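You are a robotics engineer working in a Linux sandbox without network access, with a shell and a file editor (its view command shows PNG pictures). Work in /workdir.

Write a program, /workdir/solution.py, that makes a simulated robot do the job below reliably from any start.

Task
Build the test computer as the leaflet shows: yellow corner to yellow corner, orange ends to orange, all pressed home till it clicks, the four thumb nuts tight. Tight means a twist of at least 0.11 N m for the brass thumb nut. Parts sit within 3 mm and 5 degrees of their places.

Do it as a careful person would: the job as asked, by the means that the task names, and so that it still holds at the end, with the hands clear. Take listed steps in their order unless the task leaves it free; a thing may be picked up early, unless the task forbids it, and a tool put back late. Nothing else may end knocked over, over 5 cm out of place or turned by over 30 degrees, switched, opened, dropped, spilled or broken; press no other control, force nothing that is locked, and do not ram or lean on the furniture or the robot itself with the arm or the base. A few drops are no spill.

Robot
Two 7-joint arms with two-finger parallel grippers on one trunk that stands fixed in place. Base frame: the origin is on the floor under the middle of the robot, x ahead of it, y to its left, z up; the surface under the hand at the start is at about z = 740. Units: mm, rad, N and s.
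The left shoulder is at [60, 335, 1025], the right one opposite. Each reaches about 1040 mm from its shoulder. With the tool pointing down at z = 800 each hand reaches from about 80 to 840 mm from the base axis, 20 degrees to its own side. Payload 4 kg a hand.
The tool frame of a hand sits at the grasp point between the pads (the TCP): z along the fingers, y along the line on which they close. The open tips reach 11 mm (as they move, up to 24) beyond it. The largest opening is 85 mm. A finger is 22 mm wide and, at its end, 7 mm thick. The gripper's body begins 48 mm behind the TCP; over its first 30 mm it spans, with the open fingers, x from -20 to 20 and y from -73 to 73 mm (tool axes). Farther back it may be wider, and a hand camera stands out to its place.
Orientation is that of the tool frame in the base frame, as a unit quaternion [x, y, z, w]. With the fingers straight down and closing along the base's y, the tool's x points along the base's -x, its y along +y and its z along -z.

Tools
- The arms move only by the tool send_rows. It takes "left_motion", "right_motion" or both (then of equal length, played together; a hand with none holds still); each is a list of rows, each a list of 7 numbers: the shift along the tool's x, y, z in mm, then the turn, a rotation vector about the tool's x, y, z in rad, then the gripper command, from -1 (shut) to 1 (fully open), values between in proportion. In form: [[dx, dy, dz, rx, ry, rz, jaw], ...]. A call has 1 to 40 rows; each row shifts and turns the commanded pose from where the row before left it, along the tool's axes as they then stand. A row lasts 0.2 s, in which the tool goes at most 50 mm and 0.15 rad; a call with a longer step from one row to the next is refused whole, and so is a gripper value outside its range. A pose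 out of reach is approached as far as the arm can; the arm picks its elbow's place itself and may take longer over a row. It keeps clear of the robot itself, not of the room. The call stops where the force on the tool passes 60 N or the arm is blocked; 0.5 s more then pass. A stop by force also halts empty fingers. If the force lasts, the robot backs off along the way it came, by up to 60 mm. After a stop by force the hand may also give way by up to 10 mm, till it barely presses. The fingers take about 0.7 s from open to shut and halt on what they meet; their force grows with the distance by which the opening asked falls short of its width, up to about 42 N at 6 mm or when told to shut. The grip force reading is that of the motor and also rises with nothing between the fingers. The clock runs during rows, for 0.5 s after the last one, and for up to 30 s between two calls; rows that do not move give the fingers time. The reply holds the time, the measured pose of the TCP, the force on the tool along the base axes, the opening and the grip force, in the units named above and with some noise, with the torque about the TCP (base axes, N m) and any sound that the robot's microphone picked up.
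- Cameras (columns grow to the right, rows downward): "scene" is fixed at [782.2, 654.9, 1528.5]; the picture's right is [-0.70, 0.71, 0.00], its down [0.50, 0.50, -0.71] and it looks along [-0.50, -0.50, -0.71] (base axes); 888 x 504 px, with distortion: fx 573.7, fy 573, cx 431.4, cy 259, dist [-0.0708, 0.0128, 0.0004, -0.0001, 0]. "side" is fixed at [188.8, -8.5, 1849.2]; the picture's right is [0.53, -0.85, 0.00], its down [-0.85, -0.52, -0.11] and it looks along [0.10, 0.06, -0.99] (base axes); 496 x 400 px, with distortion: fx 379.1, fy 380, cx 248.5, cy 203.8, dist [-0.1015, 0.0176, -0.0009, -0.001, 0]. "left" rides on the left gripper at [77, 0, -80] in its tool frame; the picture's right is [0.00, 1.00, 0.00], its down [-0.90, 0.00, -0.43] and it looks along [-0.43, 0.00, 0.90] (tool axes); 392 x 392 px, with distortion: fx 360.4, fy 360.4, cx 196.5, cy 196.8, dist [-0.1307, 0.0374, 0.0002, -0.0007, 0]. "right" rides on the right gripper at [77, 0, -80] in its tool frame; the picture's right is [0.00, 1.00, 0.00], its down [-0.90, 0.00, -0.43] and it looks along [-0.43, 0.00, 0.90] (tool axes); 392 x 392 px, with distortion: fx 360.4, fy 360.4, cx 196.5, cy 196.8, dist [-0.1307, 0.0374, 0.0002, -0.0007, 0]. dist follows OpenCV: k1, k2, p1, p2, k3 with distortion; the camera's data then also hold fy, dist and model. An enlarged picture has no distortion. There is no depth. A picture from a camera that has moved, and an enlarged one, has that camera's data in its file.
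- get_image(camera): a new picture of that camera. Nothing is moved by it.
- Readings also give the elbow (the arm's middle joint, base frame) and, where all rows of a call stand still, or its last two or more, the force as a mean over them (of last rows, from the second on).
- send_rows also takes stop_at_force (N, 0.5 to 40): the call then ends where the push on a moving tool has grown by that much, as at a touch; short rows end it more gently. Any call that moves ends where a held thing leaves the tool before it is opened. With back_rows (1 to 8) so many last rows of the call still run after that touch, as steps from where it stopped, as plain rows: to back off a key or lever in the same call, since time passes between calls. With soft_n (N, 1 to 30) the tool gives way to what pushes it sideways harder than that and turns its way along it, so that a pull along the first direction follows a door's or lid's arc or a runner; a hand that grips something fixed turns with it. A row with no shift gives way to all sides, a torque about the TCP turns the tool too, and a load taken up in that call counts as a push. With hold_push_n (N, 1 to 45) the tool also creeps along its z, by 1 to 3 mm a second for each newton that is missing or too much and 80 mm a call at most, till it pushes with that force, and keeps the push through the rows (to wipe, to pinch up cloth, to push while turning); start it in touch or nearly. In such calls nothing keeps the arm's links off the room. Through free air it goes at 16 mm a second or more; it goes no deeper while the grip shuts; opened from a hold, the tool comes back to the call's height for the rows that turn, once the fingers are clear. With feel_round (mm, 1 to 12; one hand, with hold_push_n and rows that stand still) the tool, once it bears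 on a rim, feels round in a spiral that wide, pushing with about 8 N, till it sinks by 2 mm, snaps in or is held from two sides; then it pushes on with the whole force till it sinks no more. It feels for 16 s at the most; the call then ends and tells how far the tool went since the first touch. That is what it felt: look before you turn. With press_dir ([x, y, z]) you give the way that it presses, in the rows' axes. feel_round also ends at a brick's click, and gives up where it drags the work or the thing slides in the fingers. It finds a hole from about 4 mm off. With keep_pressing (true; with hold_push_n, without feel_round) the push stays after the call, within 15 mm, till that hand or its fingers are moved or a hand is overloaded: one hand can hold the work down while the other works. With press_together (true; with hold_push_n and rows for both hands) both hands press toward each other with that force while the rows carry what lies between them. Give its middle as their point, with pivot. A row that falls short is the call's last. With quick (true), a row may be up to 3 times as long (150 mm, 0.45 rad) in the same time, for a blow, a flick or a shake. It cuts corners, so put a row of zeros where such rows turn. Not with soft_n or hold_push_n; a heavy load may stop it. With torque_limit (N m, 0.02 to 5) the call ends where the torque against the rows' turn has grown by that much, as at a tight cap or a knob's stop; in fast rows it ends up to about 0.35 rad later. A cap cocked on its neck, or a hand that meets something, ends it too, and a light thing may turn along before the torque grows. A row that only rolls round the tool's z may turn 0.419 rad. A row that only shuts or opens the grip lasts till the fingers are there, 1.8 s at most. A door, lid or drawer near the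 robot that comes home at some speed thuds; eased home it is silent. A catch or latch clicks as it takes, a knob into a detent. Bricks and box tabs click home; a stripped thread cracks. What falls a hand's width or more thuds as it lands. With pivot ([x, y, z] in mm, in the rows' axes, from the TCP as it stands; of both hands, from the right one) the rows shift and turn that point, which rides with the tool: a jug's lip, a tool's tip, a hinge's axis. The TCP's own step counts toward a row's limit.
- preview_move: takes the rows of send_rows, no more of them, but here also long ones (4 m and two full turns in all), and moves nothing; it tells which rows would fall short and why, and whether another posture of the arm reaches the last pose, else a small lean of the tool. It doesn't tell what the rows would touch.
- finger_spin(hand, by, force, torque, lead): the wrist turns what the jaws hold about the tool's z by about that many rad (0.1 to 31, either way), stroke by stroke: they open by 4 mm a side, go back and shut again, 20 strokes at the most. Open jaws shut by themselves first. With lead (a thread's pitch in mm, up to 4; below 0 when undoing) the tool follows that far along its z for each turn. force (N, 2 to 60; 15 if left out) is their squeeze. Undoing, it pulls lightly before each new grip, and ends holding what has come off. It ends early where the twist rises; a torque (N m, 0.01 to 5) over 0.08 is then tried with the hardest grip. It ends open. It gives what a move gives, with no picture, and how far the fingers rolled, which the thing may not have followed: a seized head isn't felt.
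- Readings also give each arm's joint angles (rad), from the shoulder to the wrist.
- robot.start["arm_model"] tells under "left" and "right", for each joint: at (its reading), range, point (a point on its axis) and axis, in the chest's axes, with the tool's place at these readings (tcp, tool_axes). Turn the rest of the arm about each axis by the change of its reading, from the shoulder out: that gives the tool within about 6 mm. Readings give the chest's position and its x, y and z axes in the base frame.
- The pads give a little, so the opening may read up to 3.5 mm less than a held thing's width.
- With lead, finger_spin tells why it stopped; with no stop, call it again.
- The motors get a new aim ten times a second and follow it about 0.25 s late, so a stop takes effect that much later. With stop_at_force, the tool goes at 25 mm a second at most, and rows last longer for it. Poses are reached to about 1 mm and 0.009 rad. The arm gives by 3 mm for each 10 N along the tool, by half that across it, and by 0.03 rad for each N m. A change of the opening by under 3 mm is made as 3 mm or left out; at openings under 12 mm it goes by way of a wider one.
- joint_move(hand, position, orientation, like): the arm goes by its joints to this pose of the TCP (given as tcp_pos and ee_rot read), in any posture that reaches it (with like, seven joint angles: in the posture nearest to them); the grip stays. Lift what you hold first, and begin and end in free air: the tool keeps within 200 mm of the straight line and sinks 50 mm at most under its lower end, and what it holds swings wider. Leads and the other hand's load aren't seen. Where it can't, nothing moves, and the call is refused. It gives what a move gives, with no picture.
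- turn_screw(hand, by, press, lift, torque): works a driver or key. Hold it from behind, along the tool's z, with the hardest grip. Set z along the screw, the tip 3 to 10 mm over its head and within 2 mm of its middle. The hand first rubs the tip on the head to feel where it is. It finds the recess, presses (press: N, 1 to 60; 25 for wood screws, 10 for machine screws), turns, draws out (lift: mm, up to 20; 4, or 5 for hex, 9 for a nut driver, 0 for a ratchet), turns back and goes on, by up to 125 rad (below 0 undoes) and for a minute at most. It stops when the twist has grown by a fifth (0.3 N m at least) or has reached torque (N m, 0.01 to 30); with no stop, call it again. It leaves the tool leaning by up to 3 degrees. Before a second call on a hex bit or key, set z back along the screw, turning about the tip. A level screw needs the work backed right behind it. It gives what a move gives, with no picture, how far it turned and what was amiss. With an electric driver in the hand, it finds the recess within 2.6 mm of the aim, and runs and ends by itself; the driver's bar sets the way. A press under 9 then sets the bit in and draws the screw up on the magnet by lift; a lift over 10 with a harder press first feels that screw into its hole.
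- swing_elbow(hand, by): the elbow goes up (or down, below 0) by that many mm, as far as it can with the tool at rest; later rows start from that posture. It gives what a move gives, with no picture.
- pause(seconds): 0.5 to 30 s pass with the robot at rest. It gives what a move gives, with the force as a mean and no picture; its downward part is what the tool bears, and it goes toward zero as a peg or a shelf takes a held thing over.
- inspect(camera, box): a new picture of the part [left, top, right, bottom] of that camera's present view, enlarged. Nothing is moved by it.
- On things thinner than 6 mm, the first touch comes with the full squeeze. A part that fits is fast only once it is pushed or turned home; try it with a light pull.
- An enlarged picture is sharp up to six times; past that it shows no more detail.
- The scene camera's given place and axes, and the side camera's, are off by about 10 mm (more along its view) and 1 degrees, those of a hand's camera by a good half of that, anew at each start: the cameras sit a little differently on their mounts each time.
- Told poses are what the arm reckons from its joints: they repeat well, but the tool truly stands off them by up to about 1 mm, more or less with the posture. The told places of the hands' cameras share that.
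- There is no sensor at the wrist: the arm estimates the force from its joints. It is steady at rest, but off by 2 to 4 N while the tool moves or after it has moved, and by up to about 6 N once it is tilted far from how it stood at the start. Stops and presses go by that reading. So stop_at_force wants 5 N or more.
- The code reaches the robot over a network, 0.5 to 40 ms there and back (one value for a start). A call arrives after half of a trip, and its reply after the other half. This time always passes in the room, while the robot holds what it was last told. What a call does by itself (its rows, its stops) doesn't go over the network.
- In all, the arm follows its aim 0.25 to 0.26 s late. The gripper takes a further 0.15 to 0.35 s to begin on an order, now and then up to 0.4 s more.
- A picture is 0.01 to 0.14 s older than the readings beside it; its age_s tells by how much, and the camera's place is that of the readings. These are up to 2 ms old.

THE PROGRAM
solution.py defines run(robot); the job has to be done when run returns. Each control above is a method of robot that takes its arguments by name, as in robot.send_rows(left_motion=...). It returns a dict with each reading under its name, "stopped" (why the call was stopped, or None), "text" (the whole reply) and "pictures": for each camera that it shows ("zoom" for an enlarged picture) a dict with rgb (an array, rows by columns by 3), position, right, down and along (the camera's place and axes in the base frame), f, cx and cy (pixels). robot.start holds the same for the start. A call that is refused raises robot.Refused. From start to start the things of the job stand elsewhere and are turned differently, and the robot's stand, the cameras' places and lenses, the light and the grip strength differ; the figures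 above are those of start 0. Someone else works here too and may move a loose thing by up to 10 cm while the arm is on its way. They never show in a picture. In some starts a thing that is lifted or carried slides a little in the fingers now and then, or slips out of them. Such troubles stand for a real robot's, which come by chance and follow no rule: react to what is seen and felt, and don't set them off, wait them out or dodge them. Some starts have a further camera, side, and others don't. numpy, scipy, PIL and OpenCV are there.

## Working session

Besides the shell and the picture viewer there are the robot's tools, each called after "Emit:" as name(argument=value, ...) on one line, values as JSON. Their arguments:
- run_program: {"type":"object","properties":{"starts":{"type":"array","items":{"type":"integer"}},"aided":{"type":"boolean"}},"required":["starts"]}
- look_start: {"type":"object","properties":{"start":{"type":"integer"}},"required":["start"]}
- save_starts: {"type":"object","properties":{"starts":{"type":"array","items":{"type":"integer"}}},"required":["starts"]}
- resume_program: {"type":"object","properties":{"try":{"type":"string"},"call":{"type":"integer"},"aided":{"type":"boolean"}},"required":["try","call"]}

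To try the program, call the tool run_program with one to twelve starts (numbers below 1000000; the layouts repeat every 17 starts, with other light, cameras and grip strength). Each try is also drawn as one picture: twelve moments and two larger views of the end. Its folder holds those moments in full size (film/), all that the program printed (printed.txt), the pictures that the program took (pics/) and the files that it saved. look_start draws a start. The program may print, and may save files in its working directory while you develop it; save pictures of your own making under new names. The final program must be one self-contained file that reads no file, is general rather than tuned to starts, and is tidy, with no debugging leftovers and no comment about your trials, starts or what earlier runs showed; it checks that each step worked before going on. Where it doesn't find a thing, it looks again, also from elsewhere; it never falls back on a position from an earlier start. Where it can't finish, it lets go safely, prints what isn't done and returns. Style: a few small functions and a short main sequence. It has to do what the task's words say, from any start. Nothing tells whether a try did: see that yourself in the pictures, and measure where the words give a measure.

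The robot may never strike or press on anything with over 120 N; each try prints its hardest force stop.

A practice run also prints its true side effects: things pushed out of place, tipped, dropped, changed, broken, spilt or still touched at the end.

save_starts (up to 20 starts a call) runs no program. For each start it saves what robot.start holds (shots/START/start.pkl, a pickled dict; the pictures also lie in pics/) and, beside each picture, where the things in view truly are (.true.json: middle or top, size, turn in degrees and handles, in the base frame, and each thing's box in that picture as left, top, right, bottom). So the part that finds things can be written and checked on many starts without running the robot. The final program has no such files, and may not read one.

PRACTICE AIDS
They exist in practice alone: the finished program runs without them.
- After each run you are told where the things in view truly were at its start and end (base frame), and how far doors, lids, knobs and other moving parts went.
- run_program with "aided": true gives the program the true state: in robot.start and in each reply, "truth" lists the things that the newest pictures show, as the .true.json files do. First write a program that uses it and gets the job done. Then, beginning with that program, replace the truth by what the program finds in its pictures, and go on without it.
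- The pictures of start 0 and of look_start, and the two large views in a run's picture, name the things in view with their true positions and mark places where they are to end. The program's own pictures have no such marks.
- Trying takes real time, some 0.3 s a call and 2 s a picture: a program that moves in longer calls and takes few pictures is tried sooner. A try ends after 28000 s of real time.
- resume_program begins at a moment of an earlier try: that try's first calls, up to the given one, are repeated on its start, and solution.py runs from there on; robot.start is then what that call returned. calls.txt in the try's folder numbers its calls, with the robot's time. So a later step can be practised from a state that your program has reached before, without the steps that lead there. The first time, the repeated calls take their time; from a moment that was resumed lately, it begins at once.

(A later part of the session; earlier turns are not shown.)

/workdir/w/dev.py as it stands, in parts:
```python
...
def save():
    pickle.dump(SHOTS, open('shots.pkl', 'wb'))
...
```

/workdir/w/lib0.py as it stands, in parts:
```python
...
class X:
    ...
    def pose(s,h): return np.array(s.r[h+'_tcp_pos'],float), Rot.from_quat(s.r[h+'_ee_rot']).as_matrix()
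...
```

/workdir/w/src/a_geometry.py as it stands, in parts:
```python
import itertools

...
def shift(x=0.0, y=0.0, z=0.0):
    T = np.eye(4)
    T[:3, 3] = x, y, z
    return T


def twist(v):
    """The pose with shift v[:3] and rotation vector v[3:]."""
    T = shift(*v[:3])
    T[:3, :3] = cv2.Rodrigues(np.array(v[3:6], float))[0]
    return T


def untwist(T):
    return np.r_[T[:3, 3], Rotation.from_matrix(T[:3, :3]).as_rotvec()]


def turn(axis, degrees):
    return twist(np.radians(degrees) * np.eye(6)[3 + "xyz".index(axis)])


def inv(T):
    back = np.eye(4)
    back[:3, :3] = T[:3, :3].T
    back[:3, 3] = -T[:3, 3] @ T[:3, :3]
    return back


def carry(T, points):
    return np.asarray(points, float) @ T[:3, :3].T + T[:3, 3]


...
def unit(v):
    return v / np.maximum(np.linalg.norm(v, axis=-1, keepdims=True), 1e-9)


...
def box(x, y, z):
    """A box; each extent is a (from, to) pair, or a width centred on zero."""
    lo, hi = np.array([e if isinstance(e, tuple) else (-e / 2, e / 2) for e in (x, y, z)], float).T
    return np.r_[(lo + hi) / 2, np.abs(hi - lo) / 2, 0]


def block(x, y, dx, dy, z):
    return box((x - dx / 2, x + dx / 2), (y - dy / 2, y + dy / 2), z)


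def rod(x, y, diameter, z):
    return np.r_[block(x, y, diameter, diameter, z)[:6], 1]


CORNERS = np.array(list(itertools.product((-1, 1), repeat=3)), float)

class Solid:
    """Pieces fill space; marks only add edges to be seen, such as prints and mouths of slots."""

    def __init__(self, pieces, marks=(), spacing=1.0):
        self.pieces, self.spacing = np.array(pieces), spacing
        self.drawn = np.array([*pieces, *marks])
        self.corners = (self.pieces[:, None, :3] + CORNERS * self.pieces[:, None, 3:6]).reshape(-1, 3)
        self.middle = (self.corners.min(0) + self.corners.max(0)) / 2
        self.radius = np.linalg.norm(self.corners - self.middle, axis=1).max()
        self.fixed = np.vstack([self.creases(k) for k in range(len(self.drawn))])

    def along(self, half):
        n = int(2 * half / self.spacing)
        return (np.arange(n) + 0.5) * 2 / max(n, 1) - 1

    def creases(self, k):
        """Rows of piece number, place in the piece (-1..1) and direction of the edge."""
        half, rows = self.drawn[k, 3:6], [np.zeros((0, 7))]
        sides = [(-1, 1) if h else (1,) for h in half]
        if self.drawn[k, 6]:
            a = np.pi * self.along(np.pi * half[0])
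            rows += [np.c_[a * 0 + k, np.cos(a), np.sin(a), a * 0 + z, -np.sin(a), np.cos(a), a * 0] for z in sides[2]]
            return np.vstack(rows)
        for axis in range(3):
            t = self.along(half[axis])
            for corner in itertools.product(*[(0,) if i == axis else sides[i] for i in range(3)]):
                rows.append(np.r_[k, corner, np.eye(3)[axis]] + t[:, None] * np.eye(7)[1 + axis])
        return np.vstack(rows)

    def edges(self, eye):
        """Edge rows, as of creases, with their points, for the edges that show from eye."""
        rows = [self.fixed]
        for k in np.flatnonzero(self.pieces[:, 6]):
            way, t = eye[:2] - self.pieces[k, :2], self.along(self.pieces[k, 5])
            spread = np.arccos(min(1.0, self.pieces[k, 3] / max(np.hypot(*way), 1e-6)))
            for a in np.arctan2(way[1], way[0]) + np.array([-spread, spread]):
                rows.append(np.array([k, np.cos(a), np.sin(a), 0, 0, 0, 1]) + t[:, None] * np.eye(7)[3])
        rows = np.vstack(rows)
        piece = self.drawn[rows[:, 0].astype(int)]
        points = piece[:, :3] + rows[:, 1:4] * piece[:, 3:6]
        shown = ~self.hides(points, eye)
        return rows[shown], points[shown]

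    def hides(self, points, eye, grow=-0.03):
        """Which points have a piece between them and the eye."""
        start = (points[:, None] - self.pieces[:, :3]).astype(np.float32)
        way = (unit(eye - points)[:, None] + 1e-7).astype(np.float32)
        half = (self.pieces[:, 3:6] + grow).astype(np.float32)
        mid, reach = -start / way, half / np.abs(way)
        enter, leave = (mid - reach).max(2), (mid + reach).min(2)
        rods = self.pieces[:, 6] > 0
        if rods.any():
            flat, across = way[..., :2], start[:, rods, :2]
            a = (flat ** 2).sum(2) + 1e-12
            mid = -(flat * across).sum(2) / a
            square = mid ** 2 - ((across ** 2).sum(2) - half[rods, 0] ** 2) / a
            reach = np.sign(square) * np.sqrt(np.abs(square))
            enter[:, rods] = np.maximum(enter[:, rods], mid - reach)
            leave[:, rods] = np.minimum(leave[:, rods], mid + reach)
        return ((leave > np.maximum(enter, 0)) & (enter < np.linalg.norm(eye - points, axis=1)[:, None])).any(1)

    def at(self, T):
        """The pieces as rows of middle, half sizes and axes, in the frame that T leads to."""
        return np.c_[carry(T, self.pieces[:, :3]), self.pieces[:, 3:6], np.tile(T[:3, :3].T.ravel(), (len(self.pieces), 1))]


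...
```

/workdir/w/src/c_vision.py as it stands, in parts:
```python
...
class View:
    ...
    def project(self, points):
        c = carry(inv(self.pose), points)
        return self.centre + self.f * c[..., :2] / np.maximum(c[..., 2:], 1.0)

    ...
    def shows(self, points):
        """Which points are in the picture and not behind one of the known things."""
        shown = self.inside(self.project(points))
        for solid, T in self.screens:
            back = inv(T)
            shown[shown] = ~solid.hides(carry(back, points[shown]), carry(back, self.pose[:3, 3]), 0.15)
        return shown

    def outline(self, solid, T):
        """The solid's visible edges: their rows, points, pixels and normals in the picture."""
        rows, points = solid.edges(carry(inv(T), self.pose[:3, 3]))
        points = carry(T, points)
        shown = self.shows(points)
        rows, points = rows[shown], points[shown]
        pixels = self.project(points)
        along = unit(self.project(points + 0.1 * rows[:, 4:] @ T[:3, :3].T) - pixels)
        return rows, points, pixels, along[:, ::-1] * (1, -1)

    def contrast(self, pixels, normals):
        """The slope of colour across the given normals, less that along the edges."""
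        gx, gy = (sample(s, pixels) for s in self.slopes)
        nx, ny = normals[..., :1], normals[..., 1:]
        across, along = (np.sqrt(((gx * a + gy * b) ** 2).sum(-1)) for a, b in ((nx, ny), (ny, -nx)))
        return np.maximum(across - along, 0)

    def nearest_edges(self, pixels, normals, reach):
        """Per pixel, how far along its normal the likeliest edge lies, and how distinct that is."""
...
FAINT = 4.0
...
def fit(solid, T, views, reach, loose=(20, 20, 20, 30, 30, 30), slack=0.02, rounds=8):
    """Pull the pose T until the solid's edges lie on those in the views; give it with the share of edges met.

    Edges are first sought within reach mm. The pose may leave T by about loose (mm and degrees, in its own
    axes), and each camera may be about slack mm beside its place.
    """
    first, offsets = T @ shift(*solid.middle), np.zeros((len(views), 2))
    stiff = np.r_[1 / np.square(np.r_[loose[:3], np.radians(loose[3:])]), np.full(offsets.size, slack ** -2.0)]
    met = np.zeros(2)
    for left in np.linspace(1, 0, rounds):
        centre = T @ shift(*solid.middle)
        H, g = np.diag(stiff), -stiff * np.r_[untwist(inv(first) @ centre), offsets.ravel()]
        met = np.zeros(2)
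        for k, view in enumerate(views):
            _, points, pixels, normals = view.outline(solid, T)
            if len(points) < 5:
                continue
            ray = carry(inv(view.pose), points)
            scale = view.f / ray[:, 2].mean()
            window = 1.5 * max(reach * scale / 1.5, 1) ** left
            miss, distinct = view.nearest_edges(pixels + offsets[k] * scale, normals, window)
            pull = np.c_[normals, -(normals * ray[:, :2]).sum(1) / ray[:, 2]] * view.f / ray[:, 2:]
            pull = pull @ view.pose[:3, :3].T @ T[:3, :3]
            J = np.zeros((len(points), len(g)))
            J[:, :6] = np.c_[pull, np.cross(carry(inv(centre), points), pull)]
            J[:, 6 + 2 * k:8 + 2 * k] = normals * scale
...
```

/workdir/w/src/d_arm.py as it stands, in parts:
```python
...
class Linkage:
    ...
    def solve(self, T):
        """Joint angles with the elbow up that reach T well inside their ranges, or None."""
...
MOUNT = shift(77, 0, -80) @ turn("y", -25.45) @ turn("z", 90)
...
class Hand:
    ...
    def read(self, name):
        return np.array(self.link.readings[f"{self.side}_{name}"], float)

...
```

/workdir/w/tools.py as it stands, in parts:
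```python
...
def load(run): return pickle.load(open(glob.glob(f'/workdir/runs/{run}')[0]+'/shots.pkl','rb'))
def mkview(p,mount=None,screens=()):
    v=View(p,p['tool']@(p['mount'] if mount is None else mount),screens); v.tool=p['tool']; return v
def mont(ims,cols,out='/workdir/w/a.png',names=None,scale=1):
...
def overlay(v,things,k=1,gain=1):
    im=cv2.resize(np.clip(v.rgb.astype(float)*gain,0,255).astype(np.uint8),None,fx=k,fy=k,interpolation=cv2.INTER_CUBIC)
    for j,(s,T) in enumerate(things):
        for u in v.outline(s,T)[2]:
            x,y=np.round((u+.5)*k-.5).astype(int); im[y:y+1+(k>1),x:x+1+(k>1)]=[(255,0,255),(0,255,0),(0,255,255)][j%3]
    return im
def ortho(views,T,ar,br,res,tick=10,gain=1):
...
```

View /workdir/w/a.png

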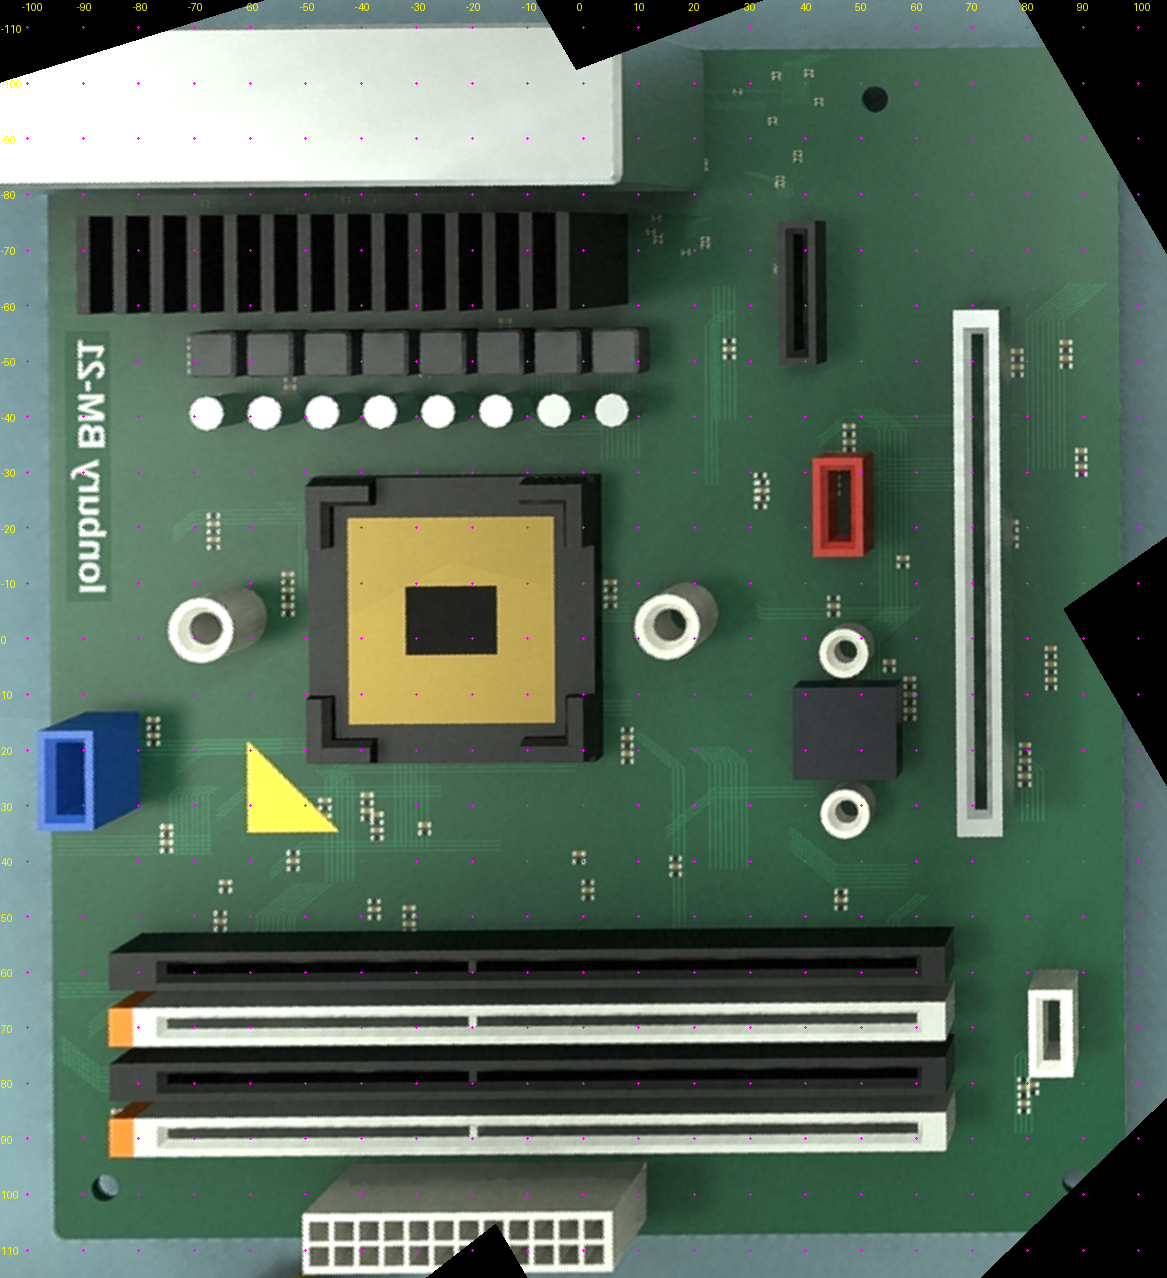

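```bash
cd /workdir; cat >> w/tools.py <<'E'
def refine(solid,groups,fixed=(),reaches=(1.5,1,.7,.5,.4,.3,.25,.2,.2),sig=1.0,freeT=True,sigT=(3,.02),flat=True):
    """groups: list of [T, views]; refine piece params (lo/hi faces) and per-group poses. returns solid, sd"""
    P=solid.drawn.copy();n=len(P);npc=len(solid.pieces);P0=P.copy()
    # params per piece: centre(3), half(3)
    for reach in reaches:
        s=Solid(P[:npc],P[npc:],solid.spacing)
        N=6*n+6*len(groups);H=np.zeros((N,N));g=np.zeros(N)
        for gi,(T,views) in enumerate(groups):
            for v in views:
                rows,pts,px,nr=v.outline(s,T)
                if len(pts)<3: continue
                ray=carry(inv(v.pose),pts);sc=v.f/ray[:,2].mean();win=max(reach*sc,1.5)
                miss,d=v.nearest_edges(px,nr,win)
                pull=np.c_[nr,-(nr*ray[:,:2]).sum(1)/ray[:,2]]*v.f/ray[:,2:]@v.pose[:3,:3].T@T[:3,:3]
                J=np.zeros((len(pts),N));k=rows[:,0].astype(int);ar=np.arange(len(pts))
                for a in range(3):
                    J[ar,6*k+a]=pull[:,a]
                    J[ar,6*k+3+np.where((P[k,6]>0)&(a==1),0,a)]+=pull[:,a]*rows[:,1+a]
                J[:,6*n+6*gi:6*n+6*gi+6]=np.c_[pull,np.cross(carry(inv(T),pts),pull)]
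                w=d**2/(1+(2*miss/win)**2)**2/win**2
                H+=J.T@(J*w[:,None]);g+=J.T@(w*miss)
        pr=np.full((n,6),sig**-2.)
        for k in fixed:
            if isinstance(k,tuple): pr[k[0],list(k[1:])]=1e8
            else: pr[k]=1e8
        pr[:,3:][P0[:,3:6]==0]=1e8
        pt=np.tile(np.repeat(np.array(sigT)**-2.,3),len(groups))*(1 if freeT else 1e9)
        H+=np.diag(np.r_[pr.ravel(),pt]);g[:6*n]-=(pr*(P-P0)[:,:6]).ravel()
        x=np.linalg.solve(H,g)
        P[:,:6]+=x[:6*n].reshape(n,6);P[:,3:6]=np.where(P0[:,3:6]==0,0,np.abs(P[:,3:6]));r=P[:,6]>0;P[r,4]=P[r,3]
        for gi,G in enumerate(groups): G[0]=G[0]@twist(x[6*n+6*gi:][:6])
    sd=np.sqrt(np.diag(np.linalg.inv(H)))[:6*n].reshape(n,6)
    return Solid(P[:npc],P[npc:],solid.spacing),sd
def show(s,sd=None,names=None):
    for k,p in enumerate(s.drawn):
        print('%2d %-8s %s c(%.2f, %.2f) size(%.2f, %.2f) z(%.2f, %.2f)'%(k,names[k] if names else '','rod' if p[6] else 'box',p[0],p[1],2*p[3],2*p[4],p[2]-p[5],p[2]+p[5]),'' if sd is None else 'sd %.2f'%sd[k,:5].max())
def stations(S,prefix,mount=None):
    ks=[k for k in S if re.match(prefix,k)];st=sorted({k.rsplit('_',1)[0] for k in ks})
    return {s:[mkview(S[k],mount) for k in ks if k.rsplit('_',1)[0]==s] for s in st}
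E
cat > w/t2.py <<'E'
exec(open('/workdir/w/tools.py').read())
P=dict(pcb=box(190,210,(-1.6,0)),io=box((-95,21.5),(-105,-81),(0,32.4)),vrm=box((-77,7.5),(-76,-59),(0,19)),sock=block(-22,-4,50,50,(0,4)),
 b1=rod(-62,-4,11,(0,10)),b2=rod(18,-4,11,(0,10)),usb=block(-84,21.5,9.5,17.3,(0,13)),tpm=block(47,-24.5,9,18,(0,5)),wifi=block(40,-62.5,6,25,(0,6.5)),
 h1=rod(48,1,8.6,(0,3.5)),h2=rod(48,29,8.6,(0,3.5)),chip=block(48,15,18,16,(0,3)),pcie=block(73.5,-13,8,91,(0,10)),beep=block(84.5,66.5,8,15,(0,7)),
 d0=block(-6.5,54,144,6.6,(0,8)),d1=block(-6.5,63.7,144,6.6,(0,8)),d2=block(-6.5,73.5,144,6.6,(0,8)),d3=block(-6.5,83.2,144,6.6,(0,8)),pw=block(-16,97.5,53,10,(0,13)))
K=dict(gold=block(-22,-4,36,36,(4,4)),blk=block(-22,-4,16,12,(4,4)),o1=rod(52,-96,4.4,(0,0)),o2=rod(-85,97,4.4,(0,0)),o3=rod(88,97,4.4,(0,0)),o4=rod(-87,-70,4.4,(0,0)))
s=Solid(list(P.values()),list(K.values()),1.0)
G=[];names=[]
for run in('008_start0','008_start11'):
    S=load(run)
    for k,v in stations(S,'mb[LR]').items():
        T=shift(458,385,766.6)
        best=max((fit(s,T@shift(a,b),v,3) for a in(-4,0,4) for b in(-4,0,4)),key=lambda r:r[1])
        print(k,untwist(inv(T)@best[0])*[1,1,1,57,57,57],best[1]);G.append([best[0],v]);names.append(run+k)
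s,sd=refine(s,G,fixed=[0],sig=2)
show(s,sd,list(P)+list(K))
pickle.dump((s.drawn,len(s.pieces),[g[0] for g in G],names),open('w/board.pkl','wb'))
mont([overlay(v,[(s,G[i][0])],2) for i in(1,) for v in G[i][1]],2)
E
time python3 w/t2.py
```

```text
mbL_150_30 [ 1.84 -1.11  2.96 -0.9   0.45 -0.01] 0.4173586607656732
mbL_240_30 [ 0.5   4.78  3.66  1.96  0.83 -0.55] 0.39724125885386735
mbL_300_35 [-1.02 -2.96  1.98  1.43 -2.19  0.49] 0.37623604874031563
mbL_60_35 [ 3.65 -3.24 -0.51 -0.88 -0.29 -0.61] 0.3540940878684273
mbR_90_45 [-1.03 -0.28 -3.41 -0.32 -0.03  0.37] 0.41060290076448347
mbL_150_30 [-2.24 -4.75  3.87  0.06  0.17  0.1 ] 0.32351156599211317
mbL_240_30 [ 3.02 -3.03  1.37 -0.66 -0.6   0.07] 0.33535476351332816
mbL_300_35 [ 1.95  3.78  3.27 -0.09 -1.09  0.21] 0.43576720794175655
mbL_60_35 [-5.51  0.67  3.81  0.22 -0.16 -0.  ] 0.4278238840292121
mbR_90_45 [-3.17 -6.02  1.63  0.05  0.53  0.57] 0.47268449111757876
 0 pcb      box c(0.00, 0.00) size(190.00, 210.00) z(-1.60, -0.00) sd 0.00
 1 io       box c(-36.46, -92.37) size(116.47, 23.59) z(-0.10, 31.57) sd 0.18
 2 vrm      box c(-34.58, -67.63) size(83.93, 16.24) z(-0.37, 18.79) sd 0.10
 3 sock     box c(-22.06, -3.95) size(50.08, 49.95) z(-0.01, 3.07) sd 0.07
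 4 b1       rod c(-62.20, -3.97) size(10.75, 10.75) z(-0.08, 8.15) sd 2.00
 5 b2       rod c(17.94, -4.51) size(10.92, 10.92) z(-0.22, 8.91) sd 2.00
 6 usb      box c(-84.03, 20.79) size(9.53, 17.07) z(0.08, 11.98) sd 0.12
 7 tpm      box c(47.01, -24.68) size(8.74, 17.33) z(-0.02, 6.07) sd 0.09
 8 wifi     box c(39.35, -62.28) size(5.16, 25.14) z(0.28, 5.97) sd 0.12
 9 h1       rod c(47.07, 1.40) size(8.62, 8.62) z(-0.15, 3.43) sd 2.00
10 h2       rod c(46.99, 28.84) size(8.60, 8.60) z(0.34, 4.12) sd 2.00
11 chip     box c(47.03, 14.87) size(18.09, 15.75) z(0.03, 3.84) sd 0.09
12 pcie     box c(72.15, -14.32) size(7.86, 89.38) z(0.02, 10.74) sd 0.08
13 beep     box c(83.12, 66.02) size(7.77, 15.11) z(0.09, 6.55) sd 0.11
14 d0       box c(-6.99, 53.87) size(144.12, 6.40) z(0.11, 6.94) sd 0.07
15 d1       box c(-7.06, 63.31) size(144.22, 6.81) z(-0.00, 7.22) sd 0.06
16 d2       box c(-7.04, 72.88) size(143.90, 6.69) z(-0.37, 7.25) sd 0.12
17 d3       box c(-7.07, 82.41) size(144.16, 6.81) z(-0.56, 7.23) sd 0.24
18 pw       box c(-16.06, 96.91) size(52.22, 10.09) z(0.52, 12.42) sd 0.09
19 gold     box c(-22.04, -3.74) size(36.19, 36.52) z(3.31, 3.31) sd 0.06
20 blk      box c(-22.04, -3.75) size(15.89, 12.03) z(3.33, 3.33) sd 0.09
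21 o1       rod c(52.07, -96.02) size(4.39, 4.39) z(-0.14, -0.14) sd 2.00
22 o2       rod c(-85.00, 97.00) size(4.40, 4.40) z(0.00, 0.00) sd 2.00
23 o3       rod c(87.97, 96.91) size(3.92, 3.92) z(0.23, 0.23) sd 2.00
24 o4       rod c(-86.98, -69.93) size(4.33, 4.33) z(-0.15, -0.15) sd 2.00
real	1m43.813s
user	1m46.001s
sys	0m8.886s
```

View /workdir/w/a.png

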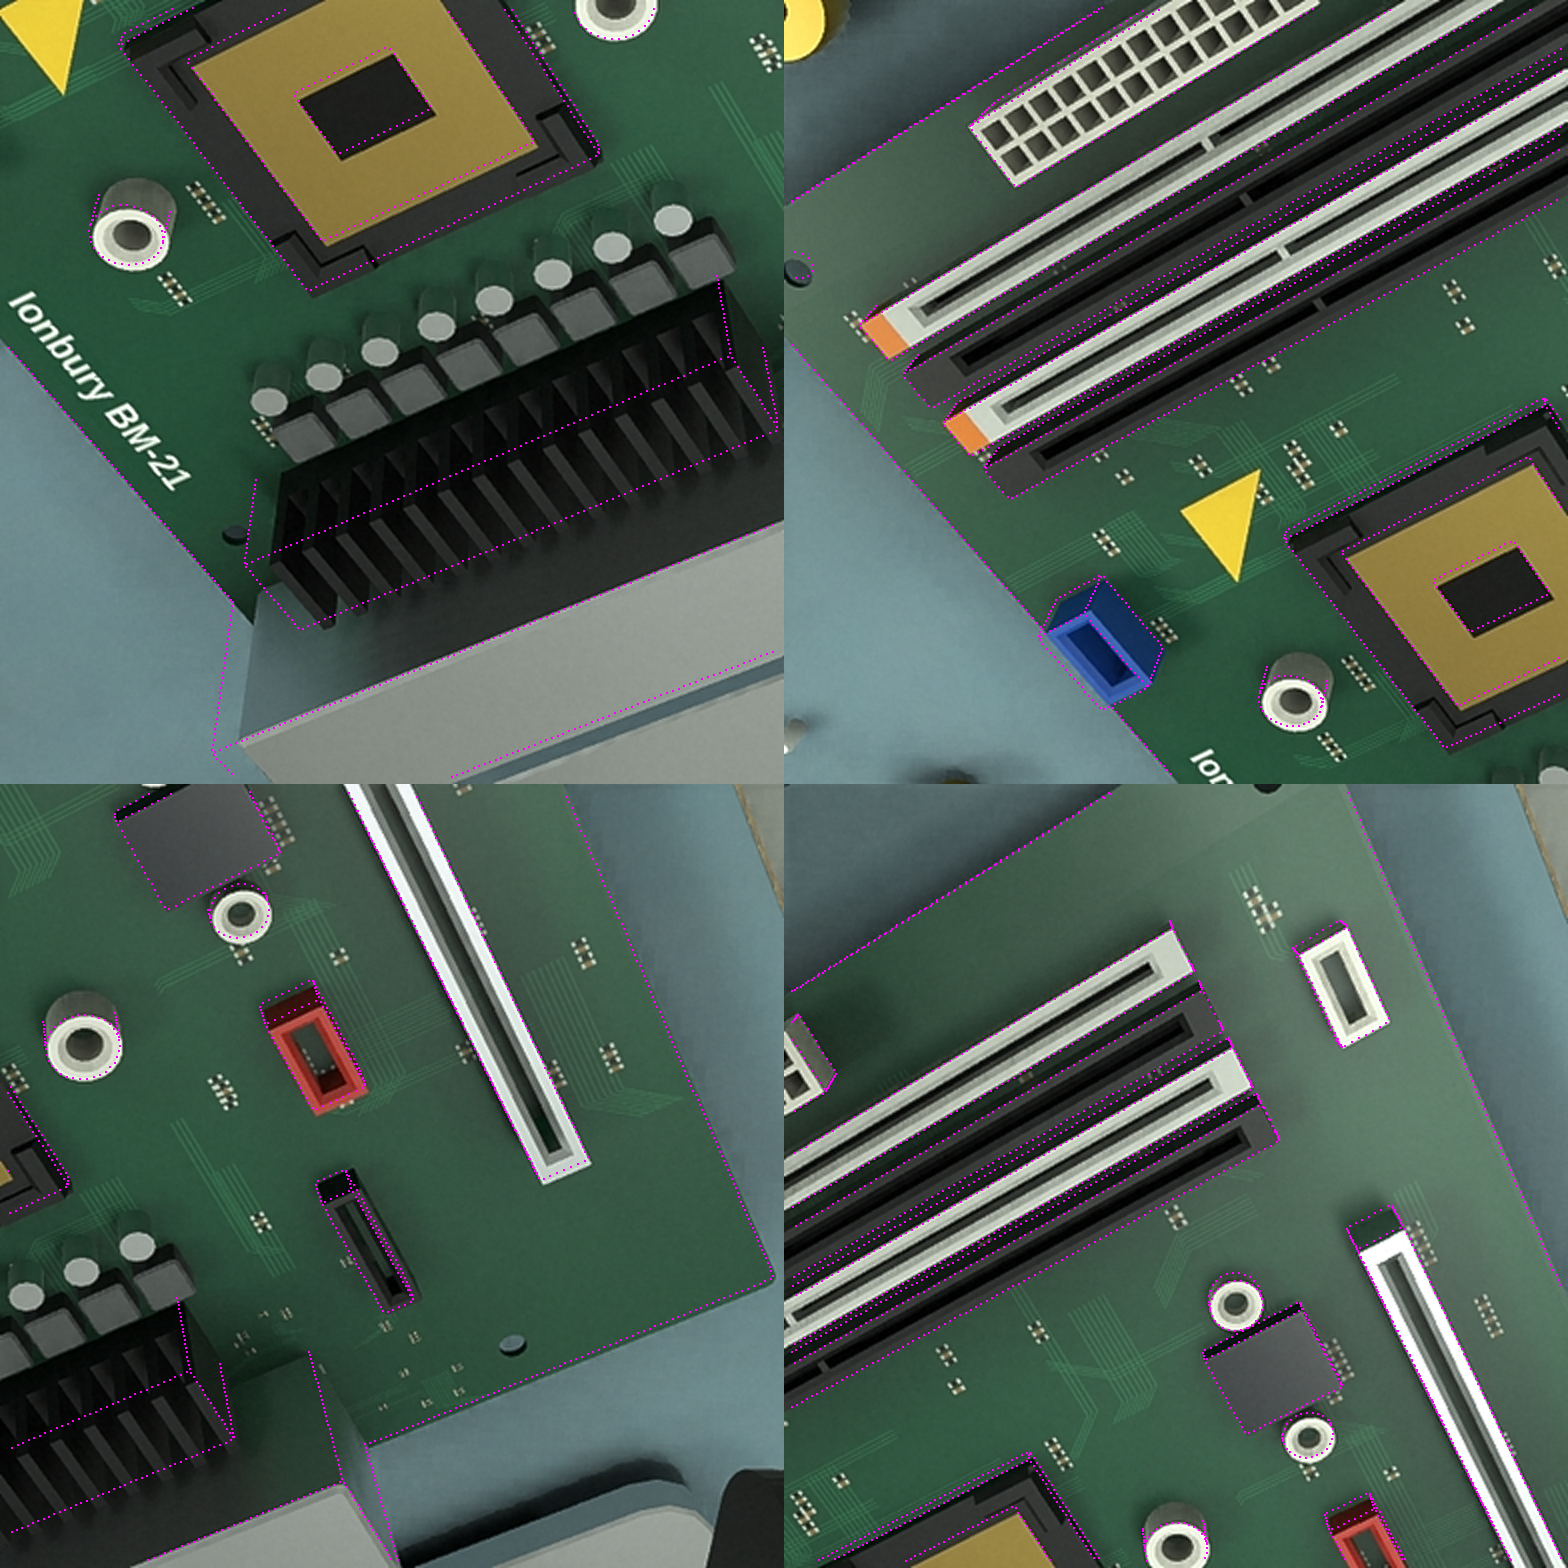

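```bash
cd /workdir; python3 - <<'E'
s=open('w/src/a_geometry.py').read()
i=s.index('class Solid:'); j=s.index('    def at(self, T):')
s=s[:i]+'''class Solid:
    """Pieces fill space; marks only add edges to be seen, such as prints and the mouths of slots."""

    def __init__(self, pieces, marks=(), spacing=1.0):
        self.pieces, self.drawn, self.spacing = np.array(pieces), np.array([*pieces, *marks]), spacing
        self.corners = (self.pieces[:, None, :3] + CORNERS * self.pieces[:, None, 3:6]).reshape(-1, 3)
        self.middle = (self.corners.min(0) + self.corners.max(0)) / 2
        self.radius = np.linalg.norm(self.corners - self.middle, axis=1).max()

    @functools.cached_property
    def edges(self):
        """Rows of piece number, place in the piece (-1..1), direction, and side for a rod's flank."""
        rows = []
        for k, piece in enumerate(self.drawn):
            half = piece[3:6]
            ends = [(-1, 1) if h else (1,) for h in half]
            if piece[6]:
                rim = np.pi * self.spread(np.pi * half[0])
                rows += [(k, np.cos(a), np.sin(a), z, -np.sin(a), np.cos(a), 0, 0) for z in ends[2] for a in rim]
                rows += [(k, 0, 0, z, 0, 0, 1, side) for side in (-1, 1) for z in self.spread(half[2])]
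                continue
            for axis in range(3):
                places = itertools.product(*[self.spread(half[i]) if i == axis else ends[i] for i in range(3)])
                rows += [(k, *place, *np.eye(3)[axis], 0) for place in places]
        return np.array(rows)

    def spread(self, half):
        n = round(2 * half / self.spacing)
        return (np.arange(n) + 0.5) * 2 / max(n, 1) - 1

    def edge_points(self, rows, eye):
        """Where these edge rows lie as seen from the eye, or from each of several eyes."""
        piece = self.drawn[rows[:, 0].astype(int)]
        way = eye[..., None, :2] - piece[:, :2]
        flank = np.arccos(np.minimum(1, piece[:, 3] / (np.linalg.norm(way, axis=-1) + 1e-6)))
        a = np.arctan2(way[..., 1], way[..., 0]) + rows[:, 7] * flank
        return piece[:, :3] + piece[:, 3:6] * (rows[:, 1:4] + np.stack([np.cos(a), np.sin(a), 0 * a], -1) * np.abs(rows[:, 7:]))

    def hides(self, points, eye, grow=-0.03):
        """Which points have a piece between them and the eye."""
        points, way = (np.moveaxis(a, -1, 0).astype(np.float32) for a in (points, eye - points + 1e-5))
        hidden = np.zeros(points.shape[1:], bool)
        for piece in self.pieces.astype(np.float32):
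            start, half = [p - c for p, c in zip(points, piece)], piece[3:6] + np.float32(grow)
            spans = [(-s / w, h / np.abs(w)) for s, w, h in zip(start, way, half)]
            if piece[6]:
                a = way[0] ** 2 + way[1] ** 2
                square = half[0] ** 2 * a - (start[0] * way[1] - start[1] * way[0]) ** 2
                spans[:2] = [(-(start[0] * way[0] + start[1] * way[1]) / a, np.sign(square) * np.sqrt(np.abs(square)) / a)]
            enter = functools.reduce(np.maximum, [mid - reach for mid, reach in spans], 0)
            hidden |= enter < functools.reduce(np.minimum, [mid + reach for mid, reach in spans], 1)
        return hidden

'''+s[j:]
s=s.replace('import itertools','import functools\nimport itertools')
open('w/src/a_geometry.py','w').write(s)
s=open('w/src/c_vision.py').read()
i=s.index('    def outline('); j=s.index('    def contrast(')
s=s[:i]+'''    def visible_edges(self, solid, T):
        eye = carry(inv(T), self.pose[:3, 3])
        points = solid.edge_points(solid.edges, eye)
        shown = self.shows(carry(T, points))
        shown[shown] = ~solid.hides(points[shown], eye)
        return solid.edges[shown]

    def trace(self, solid, T, rows):
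        """The points of these edge rows, their pixels and their normals in the picture."""
        points = carry(T, solid.edge_points(rows, carry(inv(T), self.pose[:3, 3])))
        pixels = self.project(points)
        along = unit(self.project(points + 0.1 * rows[:, 4:7] @ T[:3, :3].T) - pixels)
        return points, pixels, along[:, ::-1] * (1, -1)

'''+s[j:]
s=s.replace('''    for left in np.linspace(1, 0, rounds):
''','''    for count, left in enumerate(np.linspace(1, 0, rounds)):
        if count % 4 == 0:
            edges = [view.visible_edges(solid, T) for view in views]
''').replace('''            _, points, pixels, normals = view.outline(solid, T)
            if len(points) < 5:
                continue
''','''            if len(edges[k]) < 5:
                continue
            points, pixels, normals = view.trace(solid, T, edges[k])
''')
s+='''

def match_table(view, solid, poses, cell, span):
    """For each pose, how well its edges match the picture when shifted by up to span cells of so many mm."""
    middle = carry(poses[0], solid.middle)
    size = cell * view.f / carry(inv(view.pose), middle)[2]
    kernel, pad = np.ones((int(size) // 2 * 2 + 1,) * 2, np.uint8), 2 * span + 1
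    maps = []
    for a in np.arange(8) * np.pi / 8:
        across, along = (np.linalg.norm(view.slopes[0] * np.cos(b) + view.slopes[1] * np.sin(b), axis=2) for b in (a, a + np.pi / 2))
        strength = np.maximum(across - 1.5 * along, 0).astype(np.float32)
        spread = cv2.GaussianBlur(cv2.dilate(strength / (strength + 2 * FAINT), kernel), (0, 0), size / 2.5)
        maps.append(np.pad(cv2.resize(spread * 255, None, fx=1 / size, fy=1 / size, interpolation=cv2.INTER_AREA), pad).astype(np.uint8))
    windows = np.lib.stride_tricks.sliding_window_view(np.array(maps), (pad, pad), axis=(1, 2))
    rows = solid.edges[np.random.default_rng(0).permutation(len(solid.edges))[:200 if len(poses) > 99 else 2000]]
    R, t = poses[:, :3, :3], poses[:, None, :3, 3]
    eyes = (view.pose[:3, 3] - t) @ R
    points = solid.edge_points(rows, eyes[:, 0])
    shown = ~solid.hides(points, eyes)
    points = points @ R.transpose(0, 2, 1) + t
    shown[shown] = view.shows(points[shown])
    pixels = view.project(points)
    along = view.project(points + 0.1 * rows[:, 4:7] @ R.transpose(0, 2, 1)) - pixels
    bins = np.round(np.arctan2(along[..., 0], -along[..., 1]) * 8 / np.pi).astype(int) % 8
    x, y = np.moveaxis(((pixels + 0.5) / size).astype(int) + span + 1, -1, 0)
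    sums = [windows[bins[i, k], y[i, k], x[i, k]].sum(0) for i, k in enumerate(shown)]
    return np.array(sums) / 255, shown.sum(1), size


def search(solid, poses, views, reach, cell, best=8):
    """The poses, shifted by up to reach (mm in x, y, z), whose edges match the views best; with their scores."""
    poses = np.array(poses)
    moves = np.array(list(itertools.product(*[cell * np.arange(-(r // cell), r // cell + 1) for r in reach])))
    middle, total, count = carry(poses[0], solid.middle), 0, 0
    span = int(np.linalg.norm(moves, axis=1).max() / cell) + 1
    for view in views:
        table, number, size = match_table(view, solid, poses, cell, span)
        x, y = np.clip(np.round((view.project(middle + moves) - view.project(middle)) / size).astype(int) + span, 0, 2 * span).T
        total, count = total + table[:, y, x], count + number
    scores = total / (count[:, None] + 10)
    return [(shift(*moves[scores[i].argmax()]) @ poses[i], scores[i].max()) for i in np.argsort(-scores.max(1))[:best]]
'''
open('w/src/c_vision.py','w').write(s)
s=open('w/tools.py').read()
s=s.replace("v.outline(s,T)[2]","v.trace(s,T,v.visible_edges(s,T))[1]")
s=s.replace("""rows,pts,px,nr=v.outline(s,T)
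                if len(pts)<3: continue""","""rows=v.visible_edges(s,T)
                if len(rows)<3: continue
                pts,px,nr=v.trace(s,T,rows);pc=s.drawn[rows[:,0].astype(int)]
                rows=rows.copy();rows[:,1:4]=(carry(inv(T),pts)-pc[:,:3])/np.maximum(pc[:,3:6],1e-6)""")
s=s.replace("pr[:,3:][P0[:,3:6]==0]=1e8","pr[:,3:][P0[:,3:6]==0]=1e8;pr[P0[:,6]>0,4]=1e8")
s=s.replace("g[:6*n]-=(pr*(P-P0)[:,:6]).ravel()","dP=(P-P0)[:,:6];dP[P0[:,6]>0,4]=0;g[:6*n]-=(pr*dP).ravel()")
open('w/tools.py','w').write(s)
E
cat > w/t2.py <<'E'
exec(open('/workdir/w/tools.py').read())
P=dict(pcb=box(190,210,(-1.6,0)),io=box((-92,21.5),(-105,-81),(0,32)),vrm=box((-78,7.5),(-76,-59),(0,20)),sock=block(-22,-4,50,50,(0,3)),
 b1=rod(-62,-4,11,(0,9)),b2=rod(18,-4,11,(0,9)),usb=block(-84,21,9.5,17.1,(0,12)),tpm=block(47,-24.7,8.7,17.3,(0,6)),wifi=block(39.5,-62.3,5.5,25,(0,6)),
 h1=rod(47,1,8.6,(0,3.5)),h2=rod(47,29,8.6,(0,3.5)),chip=block(47,15,18,16,(0,3.8)),pcie=block(72,-14.3,7.8,90,(0,11)),beep=block(83,66,7.8,15,(0,6.5)),
 d0=block(-7,53.9,144,6.6,(0,7)),d1=block(-7,63.4,144,6.6,(0,7)),d2=block(-7,72.9,144,6.6,(0,7)),d3=block(-7,82.4,144,6.6,(0,7)),pw=block(-16,97,52,10,(0,12.5)))
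K=dict(gold=block(-22,-4,36,36,(3.2,3.2)),blk=block(-22,-4,16,12,(3.2,3.2)),o1=rod(52,-96,4.2,(0,0)),o2=rod(-85,97,4.2,(0,0)),o3=rod(88,97,4.2,(0,0)),o4=rod(-87,-70,4.2,(0,0)))
s=Solid(list(P.values()),list(K.values()),1.0)
G=[];names=[];HE={}
for run in('008_start0','008_start11'):
    S=load(run)
    for k,v in stations(S,'mb[LR]').items():
        T=shift(458,385,766.6);t=time.time()
        c=search(s,[T@turn('z',a) for a in(-1,0,1)],v,(10,10,8),1.0,2);t1=time.time()
        best=max((fit(s,c[0],v,1.5,(5,5,5,1,1,1)) for c in c),key=lambda r:r[1])
        print(k,untwist(inv(T)@best[0])*[1,1,1,57,57,57],round(best[1],2),round(t1-t,2),round(time.time()-t1,2));G.append([best[0],v]);names.append(run+k)
s,sd=refine(s,G,fixed=[0],sig=2,reaches=(1,.7,.7,.5,.5,.4,.3,.25,.2,.2))
show(s,sd,list(P)+list(K))
pickle.dump((s.drawn,len(s.pieces),[g[0] for g in G],names),open('w/board.pkl','wb'))
E
time python3 w/t2.py
```

```text
mbL_150_30 [-3.48  2.06 -7.85  0.1  -0.03  0.3 ] 0.23 0.45 0.26
mbL_240_30 [-2.27 -5.2  -7.74 -0.2   0.32  0.2 ] 0.24 0.38 0.28
mbL_300_35 [-2.1   2.79  6.51  0.34 -0.34 -0.18] 0.39 0.39 0.26
mbL_60_35 [-1.55 -6.68  8.13 -0.67 -0.21 -0.55] 0.4 0.38 0.25
mbR_90_45 [ -0.99 -10.     6.36  -0.32  -0.33  -0.02] 0.29 0.35 0.26
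mbL_150_30 [-7.23 -4.07 -4.62 -0.75 -0.13  0.17] 0.24 0.4 0.28
mbL_240_30 [ -0.42  -9.48 -10.08  -0.27   0.11  -0.1 ] 0.21 0.4 0.29
mbL_300_35 [ 1.7   4.36  5.53 -0.42 -0.13 -0.09] 0.52 0.37 0.26
mbL_60_35 [-0.88  7.35 -5.35 -0.29 -0.44 -0.1 ] 0.24 0.39 0.24
mbR_90_45 [ -1.94 -11.02   6.24  -0.99  -0.4    1.14] 0.28 0.37 0.24
 0 pcb      box c(-0.00, 0.00) size(190.00, 210.00) z(-1.60, -0.00) sd 0.00
 1 io       box c(-35.39, -93.35) size(114.52, 23.75) z(-0.34, 31.85) sd 0.17
 2 vrm      box c(-34.61, -67.51) size(85.22, 16.05) z(0.85, 20.78) sd 0.09
 3 sock     box c(-22.02, -4.03) size(50.30, 50.61) z(0.18, 2.90) sd 0.08
 4 b1       rod c(-62.21, -3.87) size(10.99, 10.99) z(0.58, 9.61) sd 0.14
 5 b2       rod c(17.83, -4.14) size(10.36, 10.36) z(0.00, 8.58) sd 1.42
 6 usb      box c(-84.27, 20.94) size(9.43, 17.41) z(-0.00, 11.78) sd 1.42
 7 tpm      box c(47.51, -25.25) size(8.80, 16.80) z(-0.00, 5.95) sd 1.42
 8 wifi     box c(39.85, -62.36) size(5.30, 24.89) z(-0.00, 5.24) sd 1.42
 9 h1       rod c(47.38, 0.59) size(8.54, 8.54) z(-0.00, 3.63) sd 1.42
10 h2       rod c(46.94, 28.80) size(8.66, 8.66) z(0.42, 4.07) sd 0.29
11 chip     box c(47.10, 14.82) size(18.17, 16.15) z(0.14, 3.88) sd 0.10
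12 pcie     box c(72.03, -14.68) size(7.79, 89.42) z(0.38, 11.11) sd 0.11
13 beep     box c(83.10, 65.75) size(7.79, 15.29) z(0.07, 6.51) sd 0.14
14 d0       box c(-7.26, 53.80) size(144.19, 6.72) z(-0.00, 6.61) sd 1.41
15 d1       box c(-7.20, 63.31) size(144.16, 6.58) z(1.27, 7.38) sd 0.08
16 d2       box c(-7.33, 72.90) size(144.75, 6.45) z(0.46, 6.80) sd 0.11
17 d3       box c(-7.10, 82.16) size(144.30, 6.40) z(-0.00, 7.09) sd 1.41
18 pw       box c(-16.12, 96.82) size(52.09, 10.15) z(-0.00, 12.55) sd 1.42
19 gold     box c(-22.10, -3.87) size(36.17, 36.52) z(3.27, 3.27) sd 0.07
20 blk      box c(-22.12, -3.83) size(15.89, 12.06) z(3.36, 3.36) sd 0.09
21 o1       rod c(52.00, -96.00) size(4.20, 4.20) z(0.00, 0.00) sd 2.00
22 o2       rod c(-85.37, 96.81) size(5.37, 5.37) z(0.35, 0.35) sd 0.51
23 o3       rod c(88.36, 96.90) size(3.48, 3.48) z(0.27, 0.27) sd 0.80
24 o4       rod c(-86.95, -70.51) size(3.75, 3.75) z(0.03, 0.03) sd 0.82
real	0m11.597s
user	0m14.495s
sys	0m0.742s
```

```bash
cd /workdir; python3 - <<'E'
s=open('w/t2.py').read()
s=s.replace("c=search(s,[T@turn('z',a) for a in(-1,0,1)],v,(10,10,8),1.0,2)","c=search(s,[shift(*(d*v[0].pose[:3,2]))@T for d in range(-12,13,2)],v,(10,10,0),0.7,3)").replace("v,1.5,(5,5,5,1,1,1))","v,1.2,(5,5,5,1,1,1),rounds=12)")
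open('w/t2.py','w').write(s)
E
time python3 w/t2.py
```

```text
mbL_150_30 [ 4.9  -0.91  8.58 -0.08 -0.04 -0.31] 0.59 0.47 0.56
mbL_240_30 [ 1.96  5.26  8.74 -0.04 -0.19 -0.31] 0.57 0.43 0.51
mbL_300_35 [-3.23  5.23  8.5   0.11 -0.09 -0.33] 0.59 0.4 0.54
mbL_60_35 [-1.56 -4.5   8.5  -0.08  0.06 -0.37] 0.61 0.39 0.53
mbR_90_45 [-1.02 -0.24 -3.26 -0.25  0.03  0.27] 0.58 0.43 0.52
mbL_150_30 [-0.79 -4.37  4.96  0.16  0.59 -0.04] 0.52 0.44 0.55
mbL_240_30 [ 4.21 -0.23  5.2  -0.53 -0.   -0.01] 0.52 0.4 0.57
mbL_300_35 [ 1.81  4.31  5.13 -0.29 -0.34 -0.04] 0.53 0.42 0.56
mbL_60_35 [-5.53  0.54  5.12  0.47 -0.03 -0.11] 0.57 0.45 0.56
mbR_90_45 [-2.85 -7.03  3.56  0.22  0.24  0.24] 0.62 0.41 0.53
 0 pcb      box c(-0.00, 0.00) size(190.00, 210.00) z(-1.60, -0.00) sd 0.00
 1 io       box c(-35.51, -92.59) size(114.59, 23.40) z(-0.00, 32.38) sd 1.41
 2 vrm      box c(-34.55, -68.07) size(85.11, 16.02) z(0.06, 20.23) sd 0.07
 3 sock     box c(-22.00, -3.67) size(50.08, 50.00) z(0.01, 2.97) sd 0.06
 4 b1       rod c(-62.02, -5.06) size(11.11, 11.11) z(0.09, 7.99) sd 0.06
 5 b2       rod c(18.01, -5.07) size(11.12, 11.12) z(0.13, 7.99) sd 0.06
 6 usb      box c(-84.02, 20.58) size(9.51, 17.10) z(-0.01, 11.12) sd 0.09
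 7 tpm      box c(47.00, -25.05) size(8.76, 17.14) z(0.16, 6.62) sd 0.06
 8 wifi     box c(39.35, -62.08) size(5.14, 25.02) z(0.09, 5.93) sd 0.09
 9 h1       rod c(47.02, 0.96) size(8.55, 8.55) z(0.13, 4.00) sd 0.07
10 h2       rod c(47.02, 28.94) size(8.57, 8.57) z(0.18, 4.02) sd 0.10
11 chip     box c(47.00, 14.96) size(18.08, 16.11) z(0.06, 3.91) sd 0.06
12 pcie     box c(72.03, -14.54) size(7.82, 89.25) z(0.31, 10.98) sd 0.05
13 beep     box c(83.04, 65.96) size(7.73, 15.17) z(0.17, 6.63) sd 0.07
14 d0       box c(-7.02, 54.00) size(143.99, 6.64) z(0.10, 6.92) sd 0.05
15 d1       box c(-7.07, 63.46) size(144.17, 6.85) z(-0.02, 7.05) sd 0.11
16 d2       box c(-7.02, 72.94) size(144.03, 6.68) z(0.25, 7.00) sd 0.11
17 d3       box c(-7.07, 82.45) size(144.19, 6.78) z(0.46, 7.03) sd 0.18
18 pw       box c(-16.01, 96.96) size(52.21, 10.25) z(0.36, 12.45) sd 0.07
19 gold     box c(-22.00, -5.06) size(36.21, 36.23) z(3.02, 3.02) sd 0.03
20 blk      box c(-22.01, -5.05) size(15.92, 11.91) z(3.03, 3.03) sd 0.04
21 o1       rod c(52.00, -96.00) size(4.20, 4.20) z(0.00, 0.00) sd 2.00
22 o2       rod c(-85.00, 97.00) size(4.20, 4.20) z(0.00, 0.00) sd 2.00
23 o3       rod c(87.98, 97.02) size(3.75, 3.75) z(0.17, 0.17) sd 1.13
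24 o4       rod c(-87.09, -70.19) size(3.55, 3.55) z(0.04, 0.04) sd 1.16
real	0m14.114s
user	0m17.352s
sys	0m0.489s
```

```bash
cd /workdir; cat > w/t3.py <<'E'
exec(open('/workdir/w/tools.py').read())
dr,npc,Ts,names=pickle.load(open('w/board.pkl','rb'))
S=load('008_start0');st=stations(S,'mbL')
def o(z,x,y,r,res,tick):
    ims=[ortho(v,Ts[names.index('008_start0'+k)]@shift(z=z),(x-r,x+r),(y-r,y+r),res,tick,1.3).astype(float) for k,v in st.items()]
    ims=np.array(ims);ims[(ims.sum(-1)==0)]=np.nan
    return np.nan_to_num(np.nanmedian(ims,0)).astype(np.uint8)
L=[(11.1,-84,21,14),(6.6,47,-25,14),(6,40,-62,14),(6.6,83,66,14),(8,18,-5,14),(4,47,1,14),(11,72,-50,14),(11,72,22,14),(7,-72,70,14),(7,58,70,14),(6,-38,-21,14),(0,-85,95,14),(0,52,-93,14),(0,-85,-68,14),(7,-14,70,14)]
mont([o(z,x,y,r,r*2/340,5)[:340,:340] for z,x,y,r in L],5)
# hand-eye from board poses
for run,side in(('008_start0','L'),('008_start11','L')):
    S=load(run);st=stations(S,'mb'+side)
    def res(x):
        return np.concatenate([untwist(inv(shift(458,385,766.6)@twist(x[6:]))@v[0].pose@twist(x[:6])@inv(v[0].pose)@Ts[names.index(run+k)])*[1,1,1,300,300,300] for k,v in st.items()])
    r=least_squares(res,np.zeros(12));print(r.x*np.tile([1,1,1,57.3,57.3,57.3],2));print(r.fun.reshape(-1,6))
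    np.save(f'w/mount_{run}_{side}.npy',MOUNT@twist(r.x[:6]))
E
python3 w/t3.py 2>&1 | grep -v -i warn
```

```text
[ 1.54 -0.96 10.35 -0.08 -0.13 -0.    0.35  0.72 -0.56  0.03 -0.05 -0.4 ]
[[-0.07 -0.03 -0.15  0.05  0.17  0.01]
 [ 0.03  0.04 -0.06  0.27 -0.13  0.06]
 [-0.02  0.01  0.01 -0.22 -0.1  -0.03]
 [ 0.05 -0.02  0.2  -0.1   0.06 -0.03]]
[-2.33  2.99  3.07  0.48 -0.39  0.13 -0.59  0.18  2.73  0.06  0.02 -0.35]
[[ 0.12  0.09 -0.01  0.07  0.01 -0.03]
 [ 0.06 -0.09 -0.03  0.11 -0.12  0.12]
 [-0.06 -0.06 -0.09 -0.19 -0.01 -0.08]
 [-0.11  0.05  0.14  0.    0.12 -0.01]]
```

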